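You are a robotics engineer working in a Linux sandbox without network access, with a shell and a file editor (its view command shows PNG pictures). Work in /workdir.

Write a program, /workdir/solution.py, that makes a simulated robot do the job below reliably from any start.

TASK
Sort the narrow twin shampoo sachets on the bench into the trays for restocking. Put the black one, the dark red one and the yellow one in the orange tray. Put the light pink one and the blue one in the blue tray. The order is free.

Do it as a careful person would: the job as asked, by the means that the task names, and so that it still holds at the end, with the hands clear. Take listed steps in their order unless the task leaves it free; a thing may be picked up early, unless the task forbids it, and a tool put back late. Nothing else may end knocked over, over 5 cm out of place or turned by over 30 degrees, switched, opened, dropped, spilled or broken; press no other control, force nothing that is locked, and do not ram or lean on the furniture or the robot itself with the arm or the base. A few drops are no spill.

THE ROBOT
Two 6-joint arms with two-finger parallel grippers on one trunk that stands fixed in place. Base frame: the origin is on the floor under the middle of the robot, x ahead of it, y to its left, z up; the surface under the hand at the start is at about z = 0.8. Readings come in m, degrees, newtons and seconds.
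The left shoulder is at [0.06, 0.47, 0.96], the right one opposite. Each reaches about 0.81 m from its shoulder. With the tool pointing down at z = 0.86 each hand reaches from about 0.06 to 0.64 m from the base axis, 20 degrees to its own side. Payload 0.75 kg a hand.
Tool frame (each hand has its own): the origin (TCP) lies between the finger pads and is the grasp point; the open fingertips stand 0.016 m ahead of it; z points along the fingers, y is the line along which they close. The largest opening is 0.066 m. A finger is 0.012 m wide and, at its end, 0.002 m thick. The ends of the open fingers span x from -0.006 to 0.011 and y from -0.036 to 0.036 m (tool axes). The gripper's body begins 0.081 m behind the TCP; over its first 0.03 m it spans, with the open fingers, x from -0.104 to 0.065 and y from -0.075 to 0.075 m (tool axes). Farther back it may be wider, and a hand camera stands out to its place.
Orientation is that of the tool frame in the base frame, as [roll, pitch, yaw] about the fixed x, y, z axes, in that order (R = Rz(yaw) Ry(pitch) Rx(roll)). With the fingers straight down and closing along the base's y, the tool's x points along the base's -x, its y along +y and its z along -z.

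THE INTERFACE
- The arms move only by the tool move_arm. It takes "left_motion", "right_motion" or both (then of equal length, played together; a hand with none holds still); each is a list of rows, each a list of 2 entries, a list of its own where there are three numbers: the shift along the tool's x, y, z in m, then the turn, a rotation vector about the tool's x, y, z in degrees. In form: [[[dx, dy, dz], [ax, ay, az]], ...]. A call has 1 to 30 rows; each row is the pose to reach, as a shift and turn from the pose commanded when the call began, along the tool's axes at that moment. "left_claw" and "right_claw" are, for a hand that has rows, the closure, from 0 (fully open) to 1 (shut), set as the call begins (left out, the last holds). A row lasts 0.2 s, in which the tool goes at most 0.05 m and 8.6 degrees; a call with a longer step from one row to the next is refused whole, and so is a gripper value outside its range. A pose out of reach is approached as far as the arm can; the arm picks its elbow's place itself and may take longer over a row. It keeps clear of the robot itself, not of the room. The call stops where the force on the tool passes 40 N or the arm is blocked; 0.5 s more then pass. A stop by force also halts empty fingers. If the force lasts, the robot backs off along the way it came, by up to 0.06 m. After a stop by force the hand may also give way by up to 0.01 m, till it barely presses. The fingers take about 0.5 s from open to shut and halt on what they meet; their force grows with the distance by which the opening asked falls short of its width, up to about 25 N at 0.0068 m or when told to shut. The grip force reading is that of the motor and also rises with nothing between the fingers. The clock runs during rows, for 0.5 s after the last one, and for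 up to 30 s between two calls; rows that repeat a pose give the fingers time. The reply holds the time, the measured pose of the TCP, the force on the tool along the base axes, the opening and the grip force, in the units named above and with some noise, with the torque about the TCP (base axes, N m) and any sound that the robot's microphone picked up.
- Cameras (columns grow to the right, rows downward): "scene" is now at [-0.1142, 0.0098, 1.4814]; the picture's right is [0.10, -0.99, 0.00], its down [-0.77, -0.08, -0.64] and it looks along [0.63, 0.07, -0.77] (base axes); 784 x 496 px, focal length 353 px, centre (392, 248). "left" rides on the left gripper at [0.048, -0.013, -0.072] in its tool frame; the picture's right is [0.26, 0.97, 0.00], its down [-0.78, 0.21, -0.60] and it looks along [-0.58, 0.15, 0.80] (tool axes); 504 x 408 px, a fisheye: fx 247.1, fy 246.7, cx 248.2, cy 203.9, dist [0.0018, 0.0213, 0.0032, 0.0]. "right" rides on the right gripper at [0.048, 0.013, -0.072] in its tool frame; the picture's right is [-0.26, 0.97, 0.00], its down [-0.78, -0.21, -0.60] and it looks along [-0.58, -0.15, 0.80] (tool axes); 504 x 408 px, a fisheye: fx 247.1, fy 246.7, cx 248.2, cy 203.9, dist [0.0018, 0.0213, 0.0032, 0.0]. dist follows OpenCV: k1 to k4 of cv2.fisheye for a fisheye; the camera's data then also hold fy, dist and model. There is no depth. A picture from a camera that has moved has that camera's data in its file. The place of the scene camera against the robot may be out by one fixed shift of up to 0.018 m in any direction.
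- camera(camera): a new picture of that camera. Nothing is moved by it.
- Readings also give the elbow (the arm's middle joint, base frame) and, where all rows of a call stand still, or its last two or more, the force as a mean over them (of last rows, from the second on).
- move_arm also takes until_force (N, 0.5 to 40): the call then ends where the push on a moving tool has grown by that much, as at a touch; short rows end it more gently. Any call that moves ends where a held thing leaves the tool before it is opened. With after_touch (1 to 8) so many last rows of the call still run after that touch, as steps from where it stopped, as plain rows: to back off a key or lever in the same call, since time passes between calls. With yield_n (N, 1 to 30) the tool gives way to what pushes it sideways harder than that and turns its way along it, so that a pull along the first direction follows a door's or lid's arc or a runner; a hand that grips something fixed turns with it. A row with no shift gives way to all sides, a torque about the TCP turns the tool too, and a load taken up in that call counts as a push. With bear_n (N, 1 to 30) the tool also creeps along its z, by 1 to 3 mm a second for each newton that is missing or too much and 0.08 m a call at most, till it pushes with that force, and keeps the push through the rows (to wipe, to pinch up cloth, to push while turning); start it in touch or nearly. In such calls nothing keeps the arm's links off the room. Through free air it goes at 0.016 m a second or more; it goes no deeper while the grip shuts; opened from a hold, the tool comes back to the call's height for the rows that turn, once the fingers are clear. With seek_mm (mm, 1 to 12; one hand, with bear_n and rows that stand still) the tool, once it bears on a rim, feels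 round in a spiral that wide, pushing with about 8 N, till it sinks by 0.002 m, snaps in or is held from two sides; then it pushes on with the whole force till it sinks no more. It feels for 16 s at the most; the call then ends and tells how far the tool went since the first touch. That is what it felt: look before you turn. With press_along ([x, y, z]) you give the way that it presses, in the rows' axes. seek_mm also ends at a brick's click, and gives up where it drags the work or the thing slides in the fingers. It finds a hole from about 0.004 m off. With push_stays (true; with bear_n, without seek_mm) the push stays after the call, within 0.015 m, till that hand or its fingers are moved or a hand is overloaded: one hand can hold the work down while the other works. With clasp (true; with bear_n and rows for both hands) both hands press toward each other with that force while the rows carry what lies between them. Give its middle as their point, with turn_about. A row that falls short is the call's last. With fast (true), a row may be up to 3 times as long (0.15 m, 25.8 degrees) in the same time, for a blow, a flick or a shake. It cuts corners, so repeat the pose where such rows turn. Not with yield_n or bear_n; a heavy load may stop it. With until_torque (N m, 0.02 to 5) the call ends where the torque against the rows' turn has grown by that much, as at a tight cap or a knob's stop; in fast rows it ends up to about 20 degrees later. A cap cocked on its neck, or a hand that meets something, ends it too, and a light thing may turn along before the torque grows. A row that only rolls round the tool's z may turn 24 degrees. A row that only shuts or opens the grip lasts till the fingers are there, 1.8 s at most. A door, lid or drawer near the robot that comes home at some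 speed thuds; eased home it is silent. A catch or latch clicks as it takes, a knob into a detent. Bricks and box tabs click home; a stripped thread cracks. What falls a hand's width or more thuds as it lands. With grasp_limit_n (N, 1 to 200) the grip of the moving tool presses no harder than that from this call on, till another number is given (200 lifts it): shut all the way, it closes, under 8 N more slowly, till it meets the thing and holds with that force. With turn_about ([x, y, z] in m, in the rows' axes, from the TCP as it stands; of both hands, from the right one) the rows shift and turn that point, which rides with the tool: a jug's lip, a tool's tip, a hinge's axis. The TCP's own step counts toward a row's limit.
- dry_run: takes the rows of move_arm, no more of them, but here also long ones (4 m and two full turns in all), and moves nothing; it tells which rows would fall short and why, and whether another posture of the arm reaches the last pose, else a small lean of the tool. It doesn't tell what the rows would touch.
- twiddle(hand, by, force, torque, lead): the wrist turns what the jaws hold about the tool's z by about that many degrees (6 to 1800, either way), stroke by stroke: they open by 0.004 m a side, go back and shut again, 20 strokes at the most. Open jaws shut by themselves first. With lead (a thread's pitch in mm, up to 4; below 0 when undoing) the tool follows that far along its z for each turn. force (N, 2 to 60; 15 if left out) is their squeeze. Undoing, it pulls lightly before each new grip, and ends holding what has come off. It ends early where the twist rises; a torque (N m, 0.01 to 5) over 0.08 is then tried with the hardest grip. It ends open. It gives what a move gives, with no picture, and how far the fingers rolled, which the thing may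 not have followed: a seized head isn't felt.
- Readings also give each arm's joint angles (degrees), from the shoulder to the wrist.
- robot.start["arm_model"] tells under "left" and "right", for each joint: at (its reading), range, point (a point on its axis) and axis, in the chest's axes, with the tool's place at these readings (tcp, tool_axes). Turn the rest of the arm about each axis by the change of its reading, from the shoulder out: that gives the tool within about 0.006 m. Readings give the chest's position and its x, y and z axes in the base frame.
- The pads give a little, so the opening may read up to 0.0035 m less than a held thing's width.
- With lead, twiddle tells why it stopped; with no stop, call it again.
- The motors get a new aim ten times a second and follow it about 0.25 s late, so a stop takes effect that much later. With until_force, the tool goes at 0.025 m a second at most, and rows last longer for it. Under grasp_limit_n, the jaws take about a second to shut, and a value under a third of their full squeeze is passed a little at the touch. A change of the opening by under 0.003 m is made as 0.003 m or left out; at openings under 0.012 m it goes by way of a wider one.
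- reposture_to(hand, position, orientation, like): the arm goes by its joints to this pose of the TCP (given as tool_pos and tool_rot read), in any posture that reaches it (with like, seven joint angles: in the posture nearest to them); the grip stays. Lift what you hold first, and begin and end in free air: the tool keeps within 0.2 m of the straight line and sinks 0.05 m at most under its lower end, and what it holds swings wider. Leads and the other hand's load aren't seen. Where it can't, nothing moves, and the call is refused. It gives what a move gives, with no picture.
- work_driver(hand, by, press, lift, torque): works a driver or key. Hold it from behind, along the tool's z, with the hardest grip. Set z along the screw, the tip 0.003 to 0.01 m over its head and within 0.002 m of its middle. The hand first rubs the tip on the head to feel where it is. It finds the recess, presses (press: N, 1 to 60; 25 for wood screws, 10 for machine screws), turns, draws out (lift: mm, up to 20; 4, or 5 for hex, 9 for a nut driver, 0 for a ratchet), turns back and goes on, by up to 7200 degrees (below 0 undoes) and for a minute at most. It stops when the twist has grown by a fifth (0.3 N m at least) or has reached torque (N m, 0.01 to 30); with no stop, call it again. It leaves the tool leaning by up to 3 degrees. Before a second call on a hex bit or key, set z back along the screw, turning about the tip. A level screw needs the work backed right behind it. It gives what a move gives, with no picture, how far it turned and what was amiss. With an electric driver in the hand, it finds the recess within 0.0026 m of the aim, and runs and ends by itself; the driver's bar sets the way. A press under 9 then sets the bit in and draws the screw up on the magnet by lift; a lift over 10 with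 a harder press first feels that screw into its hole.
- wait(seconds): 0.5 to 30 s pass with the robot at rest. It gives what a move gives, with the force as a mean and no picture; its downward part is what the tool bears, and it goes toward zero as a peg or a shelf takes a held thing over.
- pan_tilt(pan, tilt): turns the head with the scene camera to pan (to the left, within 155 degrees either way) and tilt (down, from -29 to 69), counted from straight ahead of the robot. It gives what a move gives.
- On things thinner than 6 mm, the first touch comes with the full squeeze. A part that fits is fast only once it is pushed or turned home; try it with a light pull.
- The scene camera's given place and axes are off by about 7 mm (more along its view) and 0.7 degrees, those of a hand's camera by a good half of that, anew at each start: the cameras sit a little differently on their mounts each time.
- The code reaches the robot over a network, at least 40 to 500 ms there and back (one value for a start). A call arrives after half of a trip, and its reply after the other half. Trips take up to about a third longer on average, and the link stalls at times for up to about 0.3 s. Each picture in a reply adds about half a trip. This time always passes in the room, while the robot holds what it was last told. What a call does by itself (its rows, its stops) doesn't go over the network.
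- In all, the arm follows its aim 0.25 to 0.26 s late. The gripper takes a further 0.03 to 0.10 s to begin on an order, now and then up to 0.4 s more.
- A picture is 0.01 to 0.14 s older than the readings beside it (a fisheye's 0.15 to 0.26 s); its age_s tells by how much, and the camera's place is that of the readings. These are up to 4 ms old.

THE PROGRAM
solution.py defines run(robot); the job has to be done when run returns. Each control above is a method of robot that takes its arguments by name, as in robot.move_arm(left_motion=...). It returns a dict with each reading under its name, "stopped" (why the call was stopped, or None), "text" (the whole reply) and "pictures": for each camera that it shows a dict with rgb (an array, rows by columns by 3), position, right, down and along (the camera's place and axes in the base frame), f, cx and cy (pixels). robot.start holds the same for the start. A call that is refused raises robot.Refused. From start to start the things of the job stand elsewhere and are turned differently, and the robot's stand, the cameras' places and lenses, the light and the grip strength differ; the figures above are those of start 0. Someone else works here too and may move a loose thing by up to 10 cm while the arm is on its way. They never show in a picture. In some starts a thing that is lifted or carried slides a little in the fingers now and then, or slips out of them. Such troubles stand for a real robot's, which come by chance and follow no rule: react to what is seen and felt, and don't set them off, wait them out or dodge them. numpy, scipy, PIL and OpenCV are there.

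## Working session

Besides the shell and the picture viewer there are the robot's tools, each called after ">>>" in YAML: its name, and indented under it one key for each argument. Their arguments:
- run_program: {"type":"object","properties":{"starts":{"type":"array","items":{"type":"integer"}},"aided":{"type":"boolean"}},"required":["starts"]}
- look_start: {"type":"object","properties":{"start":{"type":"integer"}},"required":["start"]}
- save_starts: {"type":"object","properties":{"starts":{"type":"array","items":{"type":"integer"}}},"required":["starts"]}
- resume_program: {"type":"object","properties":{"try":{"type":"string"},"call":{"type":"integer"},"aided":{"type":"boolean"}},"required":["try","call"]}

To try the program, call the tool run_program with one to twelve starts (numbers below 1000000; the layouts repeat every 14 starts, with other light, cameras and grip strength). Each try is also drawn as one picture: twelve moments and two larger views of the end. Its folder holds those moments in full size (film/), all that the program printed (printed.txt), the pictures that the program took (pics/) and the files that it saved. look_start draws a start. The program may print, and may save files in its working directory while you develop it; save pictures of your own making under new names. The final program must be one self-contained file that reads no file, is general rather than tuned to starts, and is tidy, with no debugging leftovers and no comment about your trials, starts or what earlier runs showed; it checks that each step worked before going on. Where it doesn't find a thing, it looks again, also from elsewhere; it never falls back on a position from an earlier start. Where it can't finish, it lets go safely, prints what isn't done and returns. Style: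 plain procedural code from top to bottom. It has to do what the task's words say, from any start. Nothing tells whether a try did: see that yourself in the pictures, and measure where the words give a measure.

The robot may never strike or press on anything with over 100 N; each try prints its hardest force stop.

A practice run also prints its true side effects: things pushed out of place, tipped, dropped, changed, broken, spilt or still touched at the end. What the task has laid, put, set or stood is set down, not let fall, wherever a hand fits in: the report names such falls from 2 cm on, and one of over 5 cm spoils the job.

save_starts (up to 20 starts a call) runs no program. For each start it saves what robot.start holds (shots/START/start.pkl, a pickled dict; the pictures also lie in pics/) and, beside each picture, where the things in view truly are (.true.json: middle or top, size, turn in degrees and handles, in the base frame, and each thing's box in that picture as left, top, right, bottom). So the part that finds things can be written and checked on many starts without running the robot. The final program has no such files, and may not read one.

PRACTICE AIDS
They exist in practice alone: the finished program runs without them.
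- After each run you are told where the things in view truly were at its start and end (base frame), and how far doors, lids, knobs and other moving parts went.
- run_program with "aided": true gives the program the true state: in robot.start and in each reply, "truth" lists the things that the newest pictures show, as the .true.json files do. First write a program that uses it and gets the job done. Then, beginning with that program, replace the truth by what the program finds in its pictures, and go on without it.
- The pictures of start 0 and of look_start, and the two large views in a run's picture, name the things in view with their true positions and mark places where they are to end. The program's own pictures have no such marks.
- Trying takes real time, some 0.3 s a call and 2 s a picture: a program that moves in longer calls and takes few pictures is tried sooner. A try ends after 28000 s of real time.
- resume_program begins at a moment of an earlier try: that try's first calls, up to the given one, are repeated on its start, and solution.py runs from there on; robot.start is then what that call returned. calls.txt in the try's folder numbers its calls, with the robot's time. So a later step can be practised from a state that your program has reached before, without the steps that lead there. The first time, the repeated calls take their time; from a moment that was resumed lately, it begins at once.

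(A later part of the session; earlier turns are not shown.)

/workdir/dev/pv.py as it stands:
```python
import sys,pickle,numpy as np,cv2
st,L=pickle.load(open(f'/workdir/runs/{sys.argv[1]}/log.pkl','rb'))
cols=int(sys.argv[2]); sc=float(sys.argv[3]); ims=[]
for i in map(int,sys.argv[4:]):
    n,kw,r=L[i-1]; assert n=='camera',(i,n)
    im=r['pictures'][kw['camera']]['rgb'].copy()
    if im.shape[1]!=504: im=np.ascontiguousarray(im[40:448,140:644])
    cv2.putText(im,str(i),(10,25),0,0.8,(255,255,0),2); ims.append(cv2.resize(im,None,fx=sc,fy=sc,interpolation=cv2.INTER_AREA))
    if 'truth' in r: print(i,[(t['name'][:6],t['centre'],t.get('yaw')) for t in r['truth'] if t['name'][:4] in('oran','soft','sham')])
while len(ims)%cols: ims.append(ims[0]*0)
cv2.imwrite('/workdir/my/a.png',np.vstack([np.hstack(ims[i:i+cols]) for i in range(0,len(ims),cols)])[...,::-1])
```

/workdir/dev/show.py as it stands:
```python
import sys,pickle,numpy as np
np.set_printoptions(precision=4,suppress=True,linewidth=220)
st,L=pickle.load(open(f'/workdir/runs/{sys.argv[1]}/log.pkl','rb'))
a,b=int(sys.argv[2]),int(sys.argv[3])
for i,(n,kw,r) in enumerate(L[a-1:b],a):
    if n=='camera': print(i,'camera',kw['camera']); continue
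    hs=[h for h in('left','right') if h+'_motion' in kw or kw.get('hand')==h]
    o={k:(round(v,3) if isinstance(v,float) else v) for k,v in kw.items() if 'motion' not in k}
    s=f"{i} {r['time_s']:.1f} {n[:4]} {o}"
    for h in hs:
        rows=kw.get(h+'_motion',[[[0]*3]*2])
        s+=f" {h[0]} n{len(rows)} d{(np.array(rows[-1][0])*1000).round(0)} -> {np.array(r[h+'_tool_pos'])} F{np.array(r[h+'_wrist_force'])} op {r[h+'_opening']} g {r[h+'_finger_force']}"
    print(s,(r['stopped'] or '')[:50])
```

```bash
cd /workdir; cut -c1-200 runs/009_start1/printed.txt | head -24; echo; cut -c1-200 runs/009_start6/printed.txt | head -14;  python3 dev/show.py 009_start1 1 130 | cut -c1-150 | sed -e "s/'press_along.*} //" | sed -n '20,130p'
```

```text
survey {'orange tray': [0.637, 0.189, 107.53], 'blue tray': [0.509, -0.063, 94.463], 'yellow': [0.419, 0.398, 25.636], 'dark red': [0.302, 0.244, 124.726], 'black': [0.308, 0.086, 120.433], 'blue': [0
light pink (np.float64(5.645161825325326), 'right', None) 8.3
  light pink: at the touch z 0.8167, off 0.0031 0.0009, tilt [-7.5  1.7]
    pinch 0.007 [-0.0007 -0.0001  0.0022] 0.0023 17.0
  tray [ 0.4664 -0.1001 92.9463]
  close [ 0.471  -0.0971 93.222 ]
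  release 0.0 [ 0.471  -0.0971  0.831 ] [-0.0015 -0.0004 -0.0026] (np.float64(-86.77796247205298), array([0., 0.]))
  tray after [ 0.45877216 -0.10312145 92.64493342]
survey {'orange tray': [0.638, 0.189, 107.512], 'blue tray': [0.504, -0.064, 93.212], 'yellow': [0.419, 0.398, 25.296], 'dark red': [0.302, 0.244, 124.875], 'black': [0.307, 0.086, 120.247], 'blue': [
blue (np.float64(6.3127324469850645), 'right', None) 68.4
  blue: at the touch z 0.8204, off 0.0002 -0.0019, tilt [-7.5  1.7]
    pinch 0.0044 [-0.0005  0.0003  0.    ] 0.0008 27.0
  blue: at the touch z 0.8213, off 0.0047 -0.0060, tilt [-7.5  1.7]
    pinch 0.0047 [ 0.0003 -0.0016 -0.0009] 0.0016 13.4
   STOP 79 stopped in row 5 (right hand): the held thing left the tool; the commanded pose is now the measured one
survey {'orange tray': [0.637, 0.189, 107.537], 'blue tray': [0.504, -0.065, 93.338], 'yellow': [0.419, 0.398, 25.371], 'dark red': [0.302, 0.244, 124.836], 'black': [0.308, 0.086, 120.253], 'blue': [
blue (np.float64(6.18157795729637), 'right', None) 125.2
  blue: at the touch z 0.8180, off 0.0420 0.0018, tilt [-7.7 -5. ]
  blue: at the touch z 0.8175, off 0.0017 0.0013, tilt [-7.7 -5. ]
    pinch 0.0054 [-0.0016 -0.0005  0.0003] 0.002 27.1
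  tray [ 0.4687 -0.1126 91.3168]
  tray [ 0.4698 -0.111  90.7881]
  close [ 0.474  -0.1002 89.6712]
  release 0.0 [ 0.474  -0.1002  0.838 ] [ 0.      0.0011 -0.0004] (np.float64(-90.32879805659257), array([0., 0.]))

survey {'orange tray': [0.632, 0.12, 175.86], 'blue tray': [0.674, -0.082, 14.694], 'yellow': [0.469, 0.359, 14.059], 'dark red': [0.291, 0.234, 117.707], 'black': [0.417, 0.104, 112.873], 'blue': [0.
yellow (np.float64(9.022304281634518), 'left', None) 9.6
  yellow: at the touch z 0.8169, off -0.0048 0.0002, tilt [ 0.2 -4.8]
    pinch 0.0049 [-0.0005  0.0013  0.0014] 0.0019 16.1
  tray [6.108000e-01 1.208000e-01 1.768465e+02]
  close [6.107000e-01 1.186000e-01 1.757382e+02]
  release 6.5 [0.6027 0.1192 0.8367] [ 0.0019 -0.0001 -0.001 ] (np.float64(175.73817973215918), array([ 16.0823146 , -10.39516619]))
  tray after [ 0.60517381  0.12408928 -2.84855374]
survey {'orange tray': [0.632, 0.12, 175.822], 'blue tray': [0.674, -0.082, 14.585], 'dark red': [0.291, 0.233, 117.38], 'black': [0.416, 0.104, 113.072], 'blue': [0.289, -0.124, 144.22], 'light pink'
dark red (np.float64(10.267601874875858), 'left', None) 70.3
  dark red: at the touch z 0.8171, off 0.0029 0.0004, tilt [ 0.9 -5. ]
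    pinch 0.006 [-0.0015  0.0032 -0.0001] 0.0019 14.5
  tray [6.127000e-01 1.210000e-01 1.777832e+02]
  tray [6.13200e-01 1.21200e-01 1.78018e+02]
20 29.6 move {'bear_n': 4, r n5 d[0 0 0] -> [ 0.3488 -0.3196  0.8202]
21 31.3 move {'bear_n': 4, r n5 d[0 0 0] -> [ 0.3498 -0.3191  0.8167
22 33.0 move {'bear_n': 4, r n5 d[0 0 0] -> [ 0.3498 -0.3192  0.816
23 camera right
24 34.7 move {} r n2 d[-1. -0. -7.] -> [ 0.3483 -0.3201  0.8169] F[-1.2  0.3 -3.5] op 0.0659 g 0.0 
25 38.8 move {'right_claw': 1.0, 'grasp_limit_n': 15} r n1 d[0 0 0] -> [ 0.3491 -0.3193  0.8189] F[-1.1 -2.4  3.3] op 0.0023 g 17.0 
26 40.7 move {} r n6 d[ -17.   -4. -130.] -> [ 0.3467 -0.3223  0.9393] F[ 1.3  1.1 -8.5] op 0.002 g 15.2 
27 41.8 move {} r n2 d[ -5.   1. -10.] -> [ 0.3493 -0.3198  0.9507] F[ 2.7  0.3 -9.7] op 0.002 g 15.1 
28 44.8 move {} r n11 d[-194.   95.   13.] -> [ 0.4708 -0.1417  0.9744] F[-15.1 -13.1  -5.6] op 0.0016 g 13.9 
29 45.9 move {} r n2 d[ 1.  1. 13.] -> [ 0.4728 -0.1403  0.9614] F[-16.5 -12.5  -5.5] op 0.0016 g 14.8 
30 camera right
31 47.6 move {} r n3 d[-39.   8.  43.] -> [ 0.4658 -0.1034  0.9191] F[-13.3 -13.2  -1. ] op 0.0016 g 14.2 
32 camera right
33 49.1 move {} r n2 d[-6. -5.  1.] -> [ 0.4732 -0.0957  0.9204] F[-16.  -15.3  -3.3] op 0.0016 g 15.1 
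34 50.2 move {} r n2 d[ 1.  2. -0.] -> [ 0.4722 -0.0957  0.9192] F[5.5 5.3 4.6] op 0.0016 g 14.8 
35 52.3 move {} r n7 d[ 5.  8. 57.] -> [ 0.4715 -0.095   0.8661] F[0.5 0.6 5.3] op 0.0016 g 14.9 
36 54.5 move {} r n6 d[ 4.  5. 35.] -> [ 0.4695 -0.0975  0.8284] F[-14.3 -13.2   1.8] op 0.0016 g 14.9 
37 camera right
38 56.8 move {'right_claw': 0.182, 'grasp_limit_n': 15} r n1 d[0 0 0] -> [ 0.4695 -0.0974  0.8284] F[-6.4 -6.  -0.8] op 0.0538 g 0.2 
39 camera right
40 58.8 move {} r n5 d[ -3.  -7. -91.] -> [ 0.4649 -0.1026  0.8968] F[ 0.9  1.2 -7.9] op 0.0538 g 0.0 
41 59.9 move {} r n2 d[ -3.  -4. -23.] -> [ 0.4674 -0.1007  0.9192] F[ 2.9  1.6 -7.6] op 0.0538 g 0.0 
42 61.2 move {'right_claw': 0.0, 'grasp_limit_n': 15} r n1 d[0 0 0] -> [ 0.4674 -0.1006  0.9198] F[-6.5 -7.  -2.5] op 0.0659 g 0.1 
43 62.8 move {} r n4 d[ 44.  -9. -43.] -> [ 0.4726 -0.1454  0.965 ] F[17.1 14.4  0.2] op 0.0659 g 0.0 
44 camera right
45 67.2 move {} r n16 d[ 299.  244. -218.] -> [ 0.2155 -0.4755  1.1303] F[ 3.   1.4 -6.9] op 0.0659 g 0.0 
46 68.4 pan_ {'pan': 0, 'tilt': 48} 
47 camera scene
48 76.1 move {} r n16 d[-60. 365. 215.] -> [ 0.3099 -0.1162  0.9304] F[ -6.1 -11.8  -0.1] op 0.0659 g 0.2 
49 77.2 move {} r n2 d[-6.  3. -6.] -> [ 0.3074 -0.1106  0.9341] F[ -7.4 -10.5  -3.9] op 0.0659 g 0.0 
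50 camera right
51 78.9 move {} r n2 d[22. -6. -3.] -> [ 0.3136 -0.1285  0.9254] F[ 9.1 14.5 -0.3] op 0.0659 g 0.0 
52 80.0 move {} r n2 d[  3.  -3. -11.] -> [ 0.315  -0.1315  0.9357] F[ 9.3 14.8 -1.1] op 0.0659 g 0.1 
53 camera right
54 82.2 move {} r n4 d[ 7.  9. 79.] -> [ 0.3172 -0.1292  0.8706] F[-0.1  1.8  5.9] op 0.0659 g 0.1 
55 83.3 move {} r n2 d[ 5.  4. 14.] -> [ 0.3152 -0.1323  0.857 ] F[-0.2  1.   4.9] op 0.0659 g 0.1 
56 camera right
57 85.0 move {} r n2 d[11. -7. 11.] -> [ 0.3224 -0.1418  0.8459] F[0.6 2.1 6.7] op 0.0659 g 0.0 
58 camera right
59 86.8 move {} r n2 d[-13.  -3.   1.] -> [ 0.3237 -0.1324  0.8434] F[ -7.3 -11.1   0.7] op 0.0659 g 0.1 
60 88.1 move {} r n3 d[-3.  1. 18.] -> [ 0.3245 -0.128   0.8264] F[-2.4 -4.3  4.4] op 0.0659 g 0.0 
61 89.8 move {'bear_n': 4, r n5 d[0 0 0] -> [ 0.3251 -0.1269  0.82
62 91.5 move {'bear_n': 4, r n5 d[0 0 0] -> [ 0.3251 -0.1269  0.820
63 camera right
64 93.2 move {} r n2 d[-0. -0. -4.] -> [ 0.325  -0.1269  0.8204] F[-6.2 -7.5  0.9] op 0.0659 g 0.1 
65 96.7 move {'right_claw': 1.0, 'grasp_limit_n': 15} r n1 d[0 0 0] -> [ 0.3246 -0.1266  0.8204] F[-2.1 -2.   2.2] op 0.0008 g 27.0 
66 98.0 move {'right_claw': 0.0, 'grasp_limit_n': 15} r n1 d[0 0 0] -> [ 0.3243 -0.127   0.8203] F[-1.  -1.6  3.2] op 0.0655 g 0.1 
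67 99.3 move {} r n3 d[ -3.  -4. -40.] -> [ 0.3212 -0.1309  0.8475] F[-0.2  1.  -9.7] op 0.0655 g 0.0 
68 100.4 move {} r n2 d[ -4.  -5. -13.] -> [ 0.3251 -0.1267  0.8613] F[ 2.8  1.1 -7.8] op 0.0655 g 0.0 
69 101.5 move {} r n2 d[16. -1. 14.] -> [ 0.329  -0.1379  0.8495] F[ 8.5 12.6 -3.8] op 0.0655 g 0.0 
70 camera right
71 103.4 move {} r n3 d[-19.  -2.   2.] -> [ 0.331  -0.1194  0.861 ] F[ -6.7 -12.6   0.6] op 0.0655 g 0.1 
72 104.5 move {} r n2 d[-2.  2. -0.] -> [ 0.328  -0.1172  0.8617] F[ -6.9 -13.1   0. ] op 0.0655 g 0.0 
73 106.2 move {} r n5 d[-3.  4. 34.] -> [ 0.3296 -0.1164  0.8295] F[0.2 2.9 5.3] op 0.0655 g 0.0 
74 107.9 move {'bear_n': 4, r n5 d[0 0 0] -> [ 0.3298 -0.1158  0.82
75 109.7 move {'bear_n': 4, r n5 d[0 0 0] -> [ 0.3298 -0.1158  0.82
76 camera right
77 111.3 move {} r n2 d[ 1. -1. -5.] -> [ 0.3297 -0.1159  0.8212] F[-1.1  1.8  3.5] op 0.0655 g 0.3 
78 114.8 move {'right_claw': 1.0, 'grasp_limit_n': 15} r n1 d[0 0 0] -> [ 0.3301 -0.1174  0.8204] F[-2.8 -3.7  1.1] op 0.0016 g 13.4 
79 117.1 move {} r n6 d[  15.  -15. -128.] -> [ 0.3292 -0.1205  0.9288] F[-1.8 -3.  -1.8] op 0.0 g 3.6 stopped in row 5 (right hand): the held thing l
80 118.2 move {} r n2 d[  0.  -4. -21.] -> [ 0.3298 -0.1192  0.9378] F[ 3.   4.7 -5. ] op 0.0 g 3.0 
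81 119.9 move {'right_claw': 0.0, 'grasp_limit_n': 15} r n1 d[0 0 0] -> [ 0.3297 -0.1186  0.9383] F[ 0.   0.2 -1.1] op 0.0659 g 0.1 
82 124.0 move {} r n17 d[ 339.  174. -165.] -> [ 0.2192 -0.4753  1.1276] F[ 3.4  2.1 -6.5] op 0.0659 g 0.0 
83 125.2 pan_ {'pan': 0, 'tilt': 48} 
84 camera scene
85 132.2 move {} r n15 d[-45. 353. 213.] -> [ 0.2925 -0.1247  0.929 ] F[ -5.2 -11.1   0.8] op 0.0659 g 0.1 
86 133.3 move {} r n2 d[-4. -0. -7.] -> [ 0.2927 -0.1202  0.9353] F[ -7.  -11.7  -1.6] op 0.0659 g 0.1 
87 camera right
88 135.1 move {} r n2 d[ 21. -10.  -1.] -> [ 0.302  -0.1379  0.925 ] F[ 9.9 14.3 -0.6] op 0.0659 g 0.1 
89 136.1 move {} r n2 d[  2.  -2. -11.] -> [ 0.3046 -0.1397  0.9368] F[ 7.8 13.3 -1.9] op 0.0659 g 0.1 
90 camera right
91 138.3 move {} r n4 d[ 9. 11. 80.] -> [ 0.3051 -0.1406  0.8685] F[1.4 0.  6.2] op 0.0659 g 0.1 
92 139.6 move {} r n2 d[ 2.  4. 12.] -> [ 0.3024 -0.1431  0.8555] F[-2.1 -4.4  2.7] op 0.0659 g 0.1 
93 camera right
94 141.3 move {} r n2 d[  9. -11.  10.] -> [ 0.3144 -0.1484  0.8478] F[1.  2.5 5.7] op 0.0659 g 0.0 
95 camera right
96 143.3 move {} r n4 d[ 1.  1. 22.] -> [ 0.3159 -0.1469  0.8261] F[1.1 0.1 6.3] op 0.0659 g 0.0 
97 145.1 move {'bear_n': 4, r n5 d[0 0 0] -> [ 0.316  -0.1451  0.818
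98 146.8 move {'bear_n': 4, r n5 d[0 0 0] -> [ 0.316  -0.1451  0.8
99 camera right
100 148.9 move {} r n3 d[ -7.  -1. -42.] -> [ 0.3106 -0.1503  0.8422] F[ 0.7 -0.1 -9.9] op 0.0659 g 0.1 
101 150.0 move {} r n2 d[ -7.  -6. -18.] -> [ 0.3171 -0.1446  0.861 ] F[ 0.3 -0.7 -8.9] op 0.0659 g 0.0 
102 151.3 move {} r n3 d[-24.   5.  19.] -> [ 0.3137 -0.1167  0.8612] F[ -6.3 -10.5   2.3] op 0.0659 g 0.0 
103 152.5 move {} r n2 d[ 4.  3. 15.] -> [ 0.313  -0.1155  0.8488] F[-1.7 -2.7  2.9] op 0.0659 g 0.0 
104 camera right
105 154.2 move {} r n2 d[-7. -0.  1.] -> [ 0.3119 -0.1107  0.8471] F[ -7.4 -11.3   1.4] op 0.0659 g 0.0 
106 155.7 move {} r n4 d[ 1. -1. 21.] -> [ 0.313  -0.1046  0.8295] F[2.4 1.3 6.3] op 0.0659 g 0.0 
107 157.4 move {'bear_n': 4, r n5 d[0 0 0] -> [ 0.3136 -0.1041  0.818
108 159.1 move {'bear_n': 4, r n5 d[0 0 0] -> [ 0.3138 -0.1041  0.817
109 camera right
110 160.9 move {} r n2 d[-1. -0. -5.] -> [ 0.3135 -0.1043  0.8175] F[-0.9 -4.6  0.6] op 0.0655 g 0.2 
111 164.2 move {'right_claw': 1.0, 'grasp_limit_n': 15} r n1 d[0 0 0] -> [ 0.3122 -0.1046  0.8178] F[-0.8 -0.4  3.4] op 0.002 g 27.1 
112 166.0 move {} r n6 d[ -21.   -2. -130.] -> [ 0.3096 -0.1082  0.9347] F[ 0.9  1.1 -9.1] op 0.002 g 16.3 
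113 167.2 move {} r n2 d[ -5.  -3. -15.] -> [ 0.3128 -0.104   0.9507] F[ 1.8  2.2 -7.8] op 0.002 g 15.6 
114 169.3 move {} r n7 d[  46. -151.  -23.] -> [ 0.4647 -0.1417  0.9849] F[-15.4 -12.3  -6.1] op 0.002 g 15.9 
115 170.3 move {} r n2 d[ 5.  0. 16.] -> [ 0.4669 -0.1425  0.9711] F[2.2 2.3 5.7] op 0.002 g 16.3 
116 camera right
117 171.9 move {} r n2 d[20. -2. -0.] -> [ 0.4689 -0.1623  0.954 ] F[13.3 10.6  2.9] op 0.002 g 16.3 
118 173.1 move {} r n2 d[ -2.  -1. -14.] -> [ 0.4699 -0.1637  0.9589] F[ 7.4  5.6 -4.3] op 0.002 g 16.3 
119 camera right
120 175.2 move {} r n4 d[-47.   1.  46.] -> [ 0.4704 -0.1132  0.9408] F[-13.8 -13.   -2.3] op 0.002 g 15.7 
121 176.3 move {} r n2 d[ 1.  2. 21.] -> [ 0.4709 -0.1114  0.9199] F[-14.2 -12.3  -1.8] op 0.002 g 16.1 
122 camera right
123 177.7 move {} r n2 d[-11.  -3.   2.] -> [ 0.4754 -0.0985  0.9205] F[-16.6 -14.4  -2.9] op 0.002 g 15.6 
124 180.0 move {} r n7 d[10.  4. 51.] -> [ 0.4739 -0.099   0.8716] F[-1.5 -1.8  4.3] op 0.002 g 15.7 
125 181.9 move {} r n6 d[ 6.  1. 33.] -> [ 0.474  -0.0991  0.8376] F[1.5 0.9 4.2] op 0.002 g 15.3 
126 camera right
127 184.3 move {'right_claw': 0.182, 'grasp_limit_n': 15} r n1 d[0 0 0] -> [ 0.4739 -0.0993  0.8367] F[-2.2 -2.4 -1. ] op 0.0534 g 0.0 
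128 camera right
129 186.2 move {} r n4 d[ -1.   1. -84.] -> [ 0.4656 -0.1139  0.8944] F[ 0.6  1.  -8.2] op 0.0534 g 0.0 
130 187.3 move {} r n2 d[ -6.  -4. -25.] -> [ 0.4704 -0.1112  0.9213] F[ 1.2  1.7 -8. ] op 0.0534 g 0.1 
```

View /workdir/runs/009_start1/film.png

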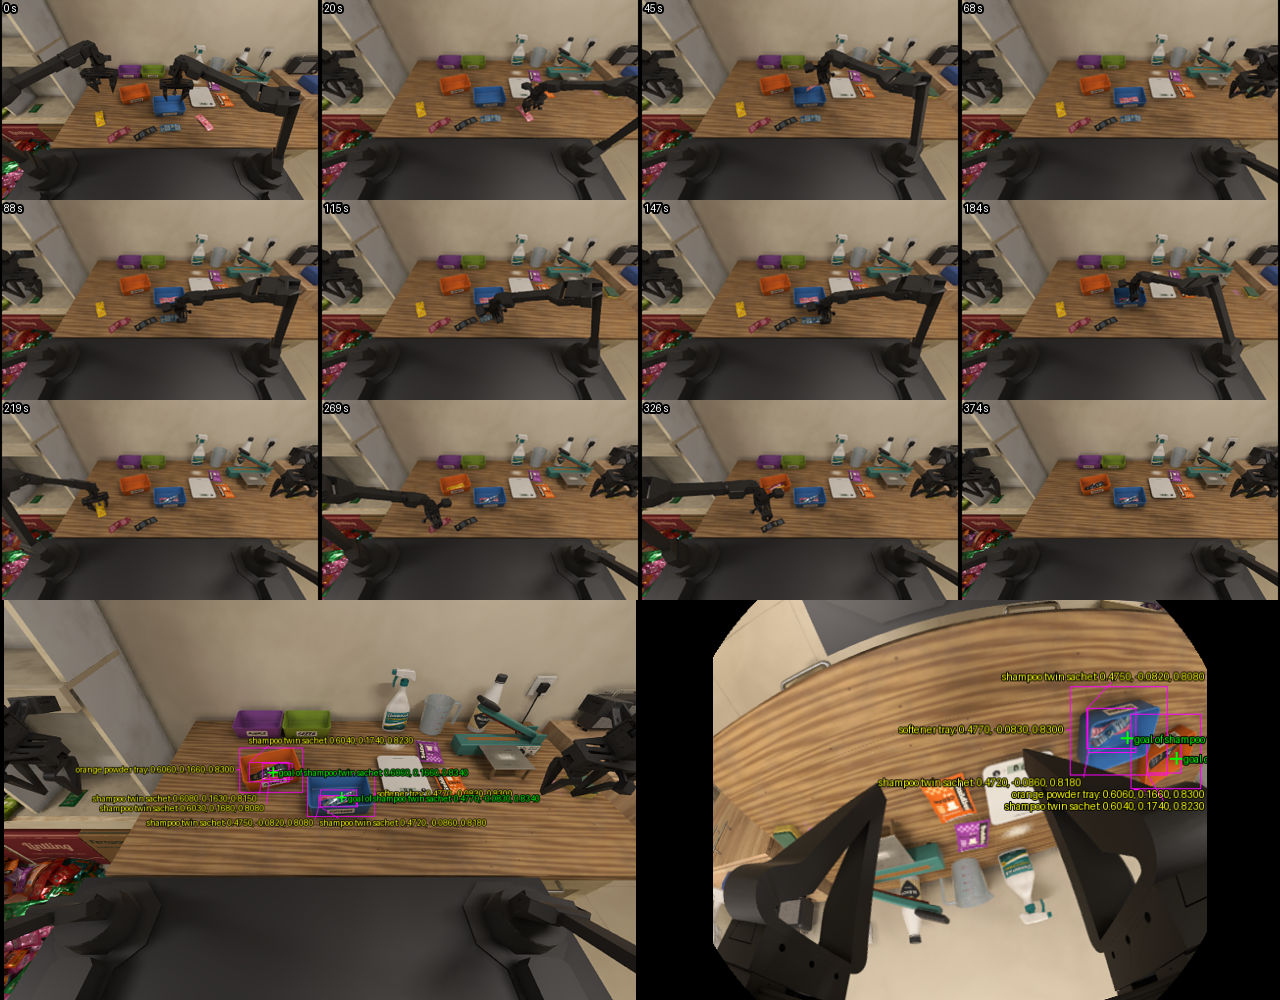

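```bash
cd /workdir/dev; python3 show.py 009_start1 6 19 | cut -c1-130; python3 pv.py 009_start1 4 0.65 9 12 15 23 50 53 56 63 90 93 99 109 | cut -c1-330
```

```text
6 camera scene
7 15.3 move {} r n12 d[-150.  170.  203.] -> [ 0.3664 -0.3023  0.9273] F[-11.   -6.2   0.8] op 0.0659 g 0.1 
8 16.5 move {} r n2 d[-7. -0. -9.] -> [ 0.3746 -0.2974  0.9366] F[-11.5  -6.   -2. ] op 0.0659 g 0.1 
9 camera right
10 18.3 move {} r n3 d[ 35. -11.   0.] -> [ 0.3506 -0.3215  0.9301] F[12.8  6.4 -0.3] op 0.0659 g 0.0 
11 camera right
12 20.5 move {} r n4 d[ 2. -1. 74.] -> [ 0.3518 -0.3219  0.8669] F[1.6 1.2 7.1] op 0.0659 g 0.0 
13 21.6 move {} r n2 d[ 5. -0. 11.] -> [ 0.347  -0.3251  0.856 ] F[1.3 1.9 6.5] op 0.0659 g 0.0 
14 camera right
15 23.5 move {} r n3 d[15.  4. 10.] -> [ 0.3298 -0.3309  0.8372] F[11.   5.7 -5.3] op 0.0659 g 0.1 
16 24.6 move {} r n2 d[-4.  1. -8.] -> [ 0.3314 -0.3281  0.8457] F[11.2  5.7 -3.9] op 0.0659 g 0.1 
17 camera right
18 26.3 move {} r n2 d[-15.  -1.   2.] -> [ 0.344  -0.3212  0.8522] F[-10.   -4.7   0.7] op 0.0659 g 0.0 
19 27.9 move {} r n4 d[ 3.  0. 26.] -> [ 0.3473 -0.3208  0.8278] F[-2.9 -0.4  5.5] op 0.0659 g 0.1 
9 [('shampo', [0.324, -0.086, 0.808], -175.0), ('soften', [0.482, -0.081, 0.83], -85.0), ('shampo', [0.282, 0.221, 0.809], 35.0), ('orange', [0.606, 0.166, 0.83], -73.0), ('shampo', [0.368, -0.306, 0.808], 118.0), ('shampo', [0.288, 0.065, 0.809], -150.0), ('shampo', [0.4, 0.375, 0.808], 115.0)]Traceback (most recent call last):
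  File "/workdir/dev/pv.py", line 5, in <module>
    n,kw,r=L[i-1]; assert n=='camera',(i,n)
                          ^^^^^^^^^^^
AssertionError: (12, 'move_arm')
```

View /workdir/my/a.png

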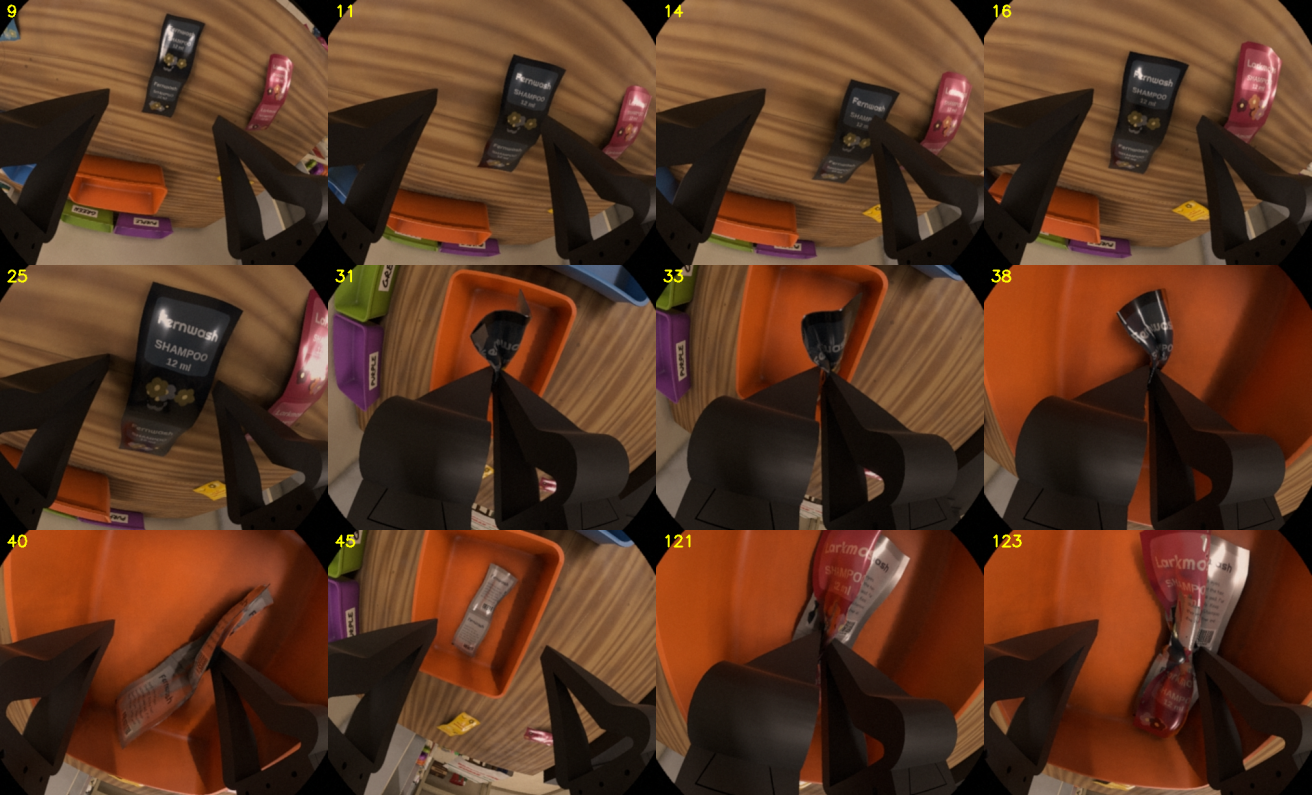

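```bash
cd /workdir; ls; ls dev; ls runs; wc dev/main.py; cat dev/wrap.py
```

```text
dev
my
pics
runs
shots
solution.py
start0
calib.py
e1.py
e2.py
e3.py
e4.py
e5.py
ed.py
lib0.py
lib1.py
main.py
main_v1.py
mont.py
pv.py
show.py
t1.py
t10.py
t2.py
t3.py
t4.py
t5.py
t6.py
t7.py
t8.py
t9.py
vis0.py
wrap.py
002_start0
003_start0
004_start3
005_start0
006_start0
006_start1
006_start10
006_start11
006_start2
006_start3
006_start4
006_start5
006_start6
006_start7
006_start8
006_start9
007_start0
008_start0
009_start1
009_start2
009_start6
009_start7
  784  4757 37923 dev/main.py


LIMIT = 520
_run = run
def run(robot):
    import pickle, time, traceback
    log = []
    class Proxy:
        start = robot.start
        Refused = robot.Refused
        def __getattr__(self, name):
            def call(**kw):
                if log and log[-1][2].get("time_s", 0) > LIMIT: raise KeyboardInterrupt
                r = getattr(robot, name)(**kw)
                log.append((name, kw, r))
                if r.get("stopped") and "as much as was asked" not in r["stopped"]: print("   STOP", len(log), r["stopped"])
                for k in r:
                    if "sound" in k or "hear" in k: print("   SOUND", len(log), k, r[k])
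                return r
            return call
    T = time.time()
    try:
        _run(Proxy())
    except (Exception, KeyboardInterrupt):
        print(traceback.format_exc())
    print("real", round(time.time() - T), "cpu", round(time.process_time()))
    pickle.dump((robot.start, log), open("log.pkl", "wb"))
```

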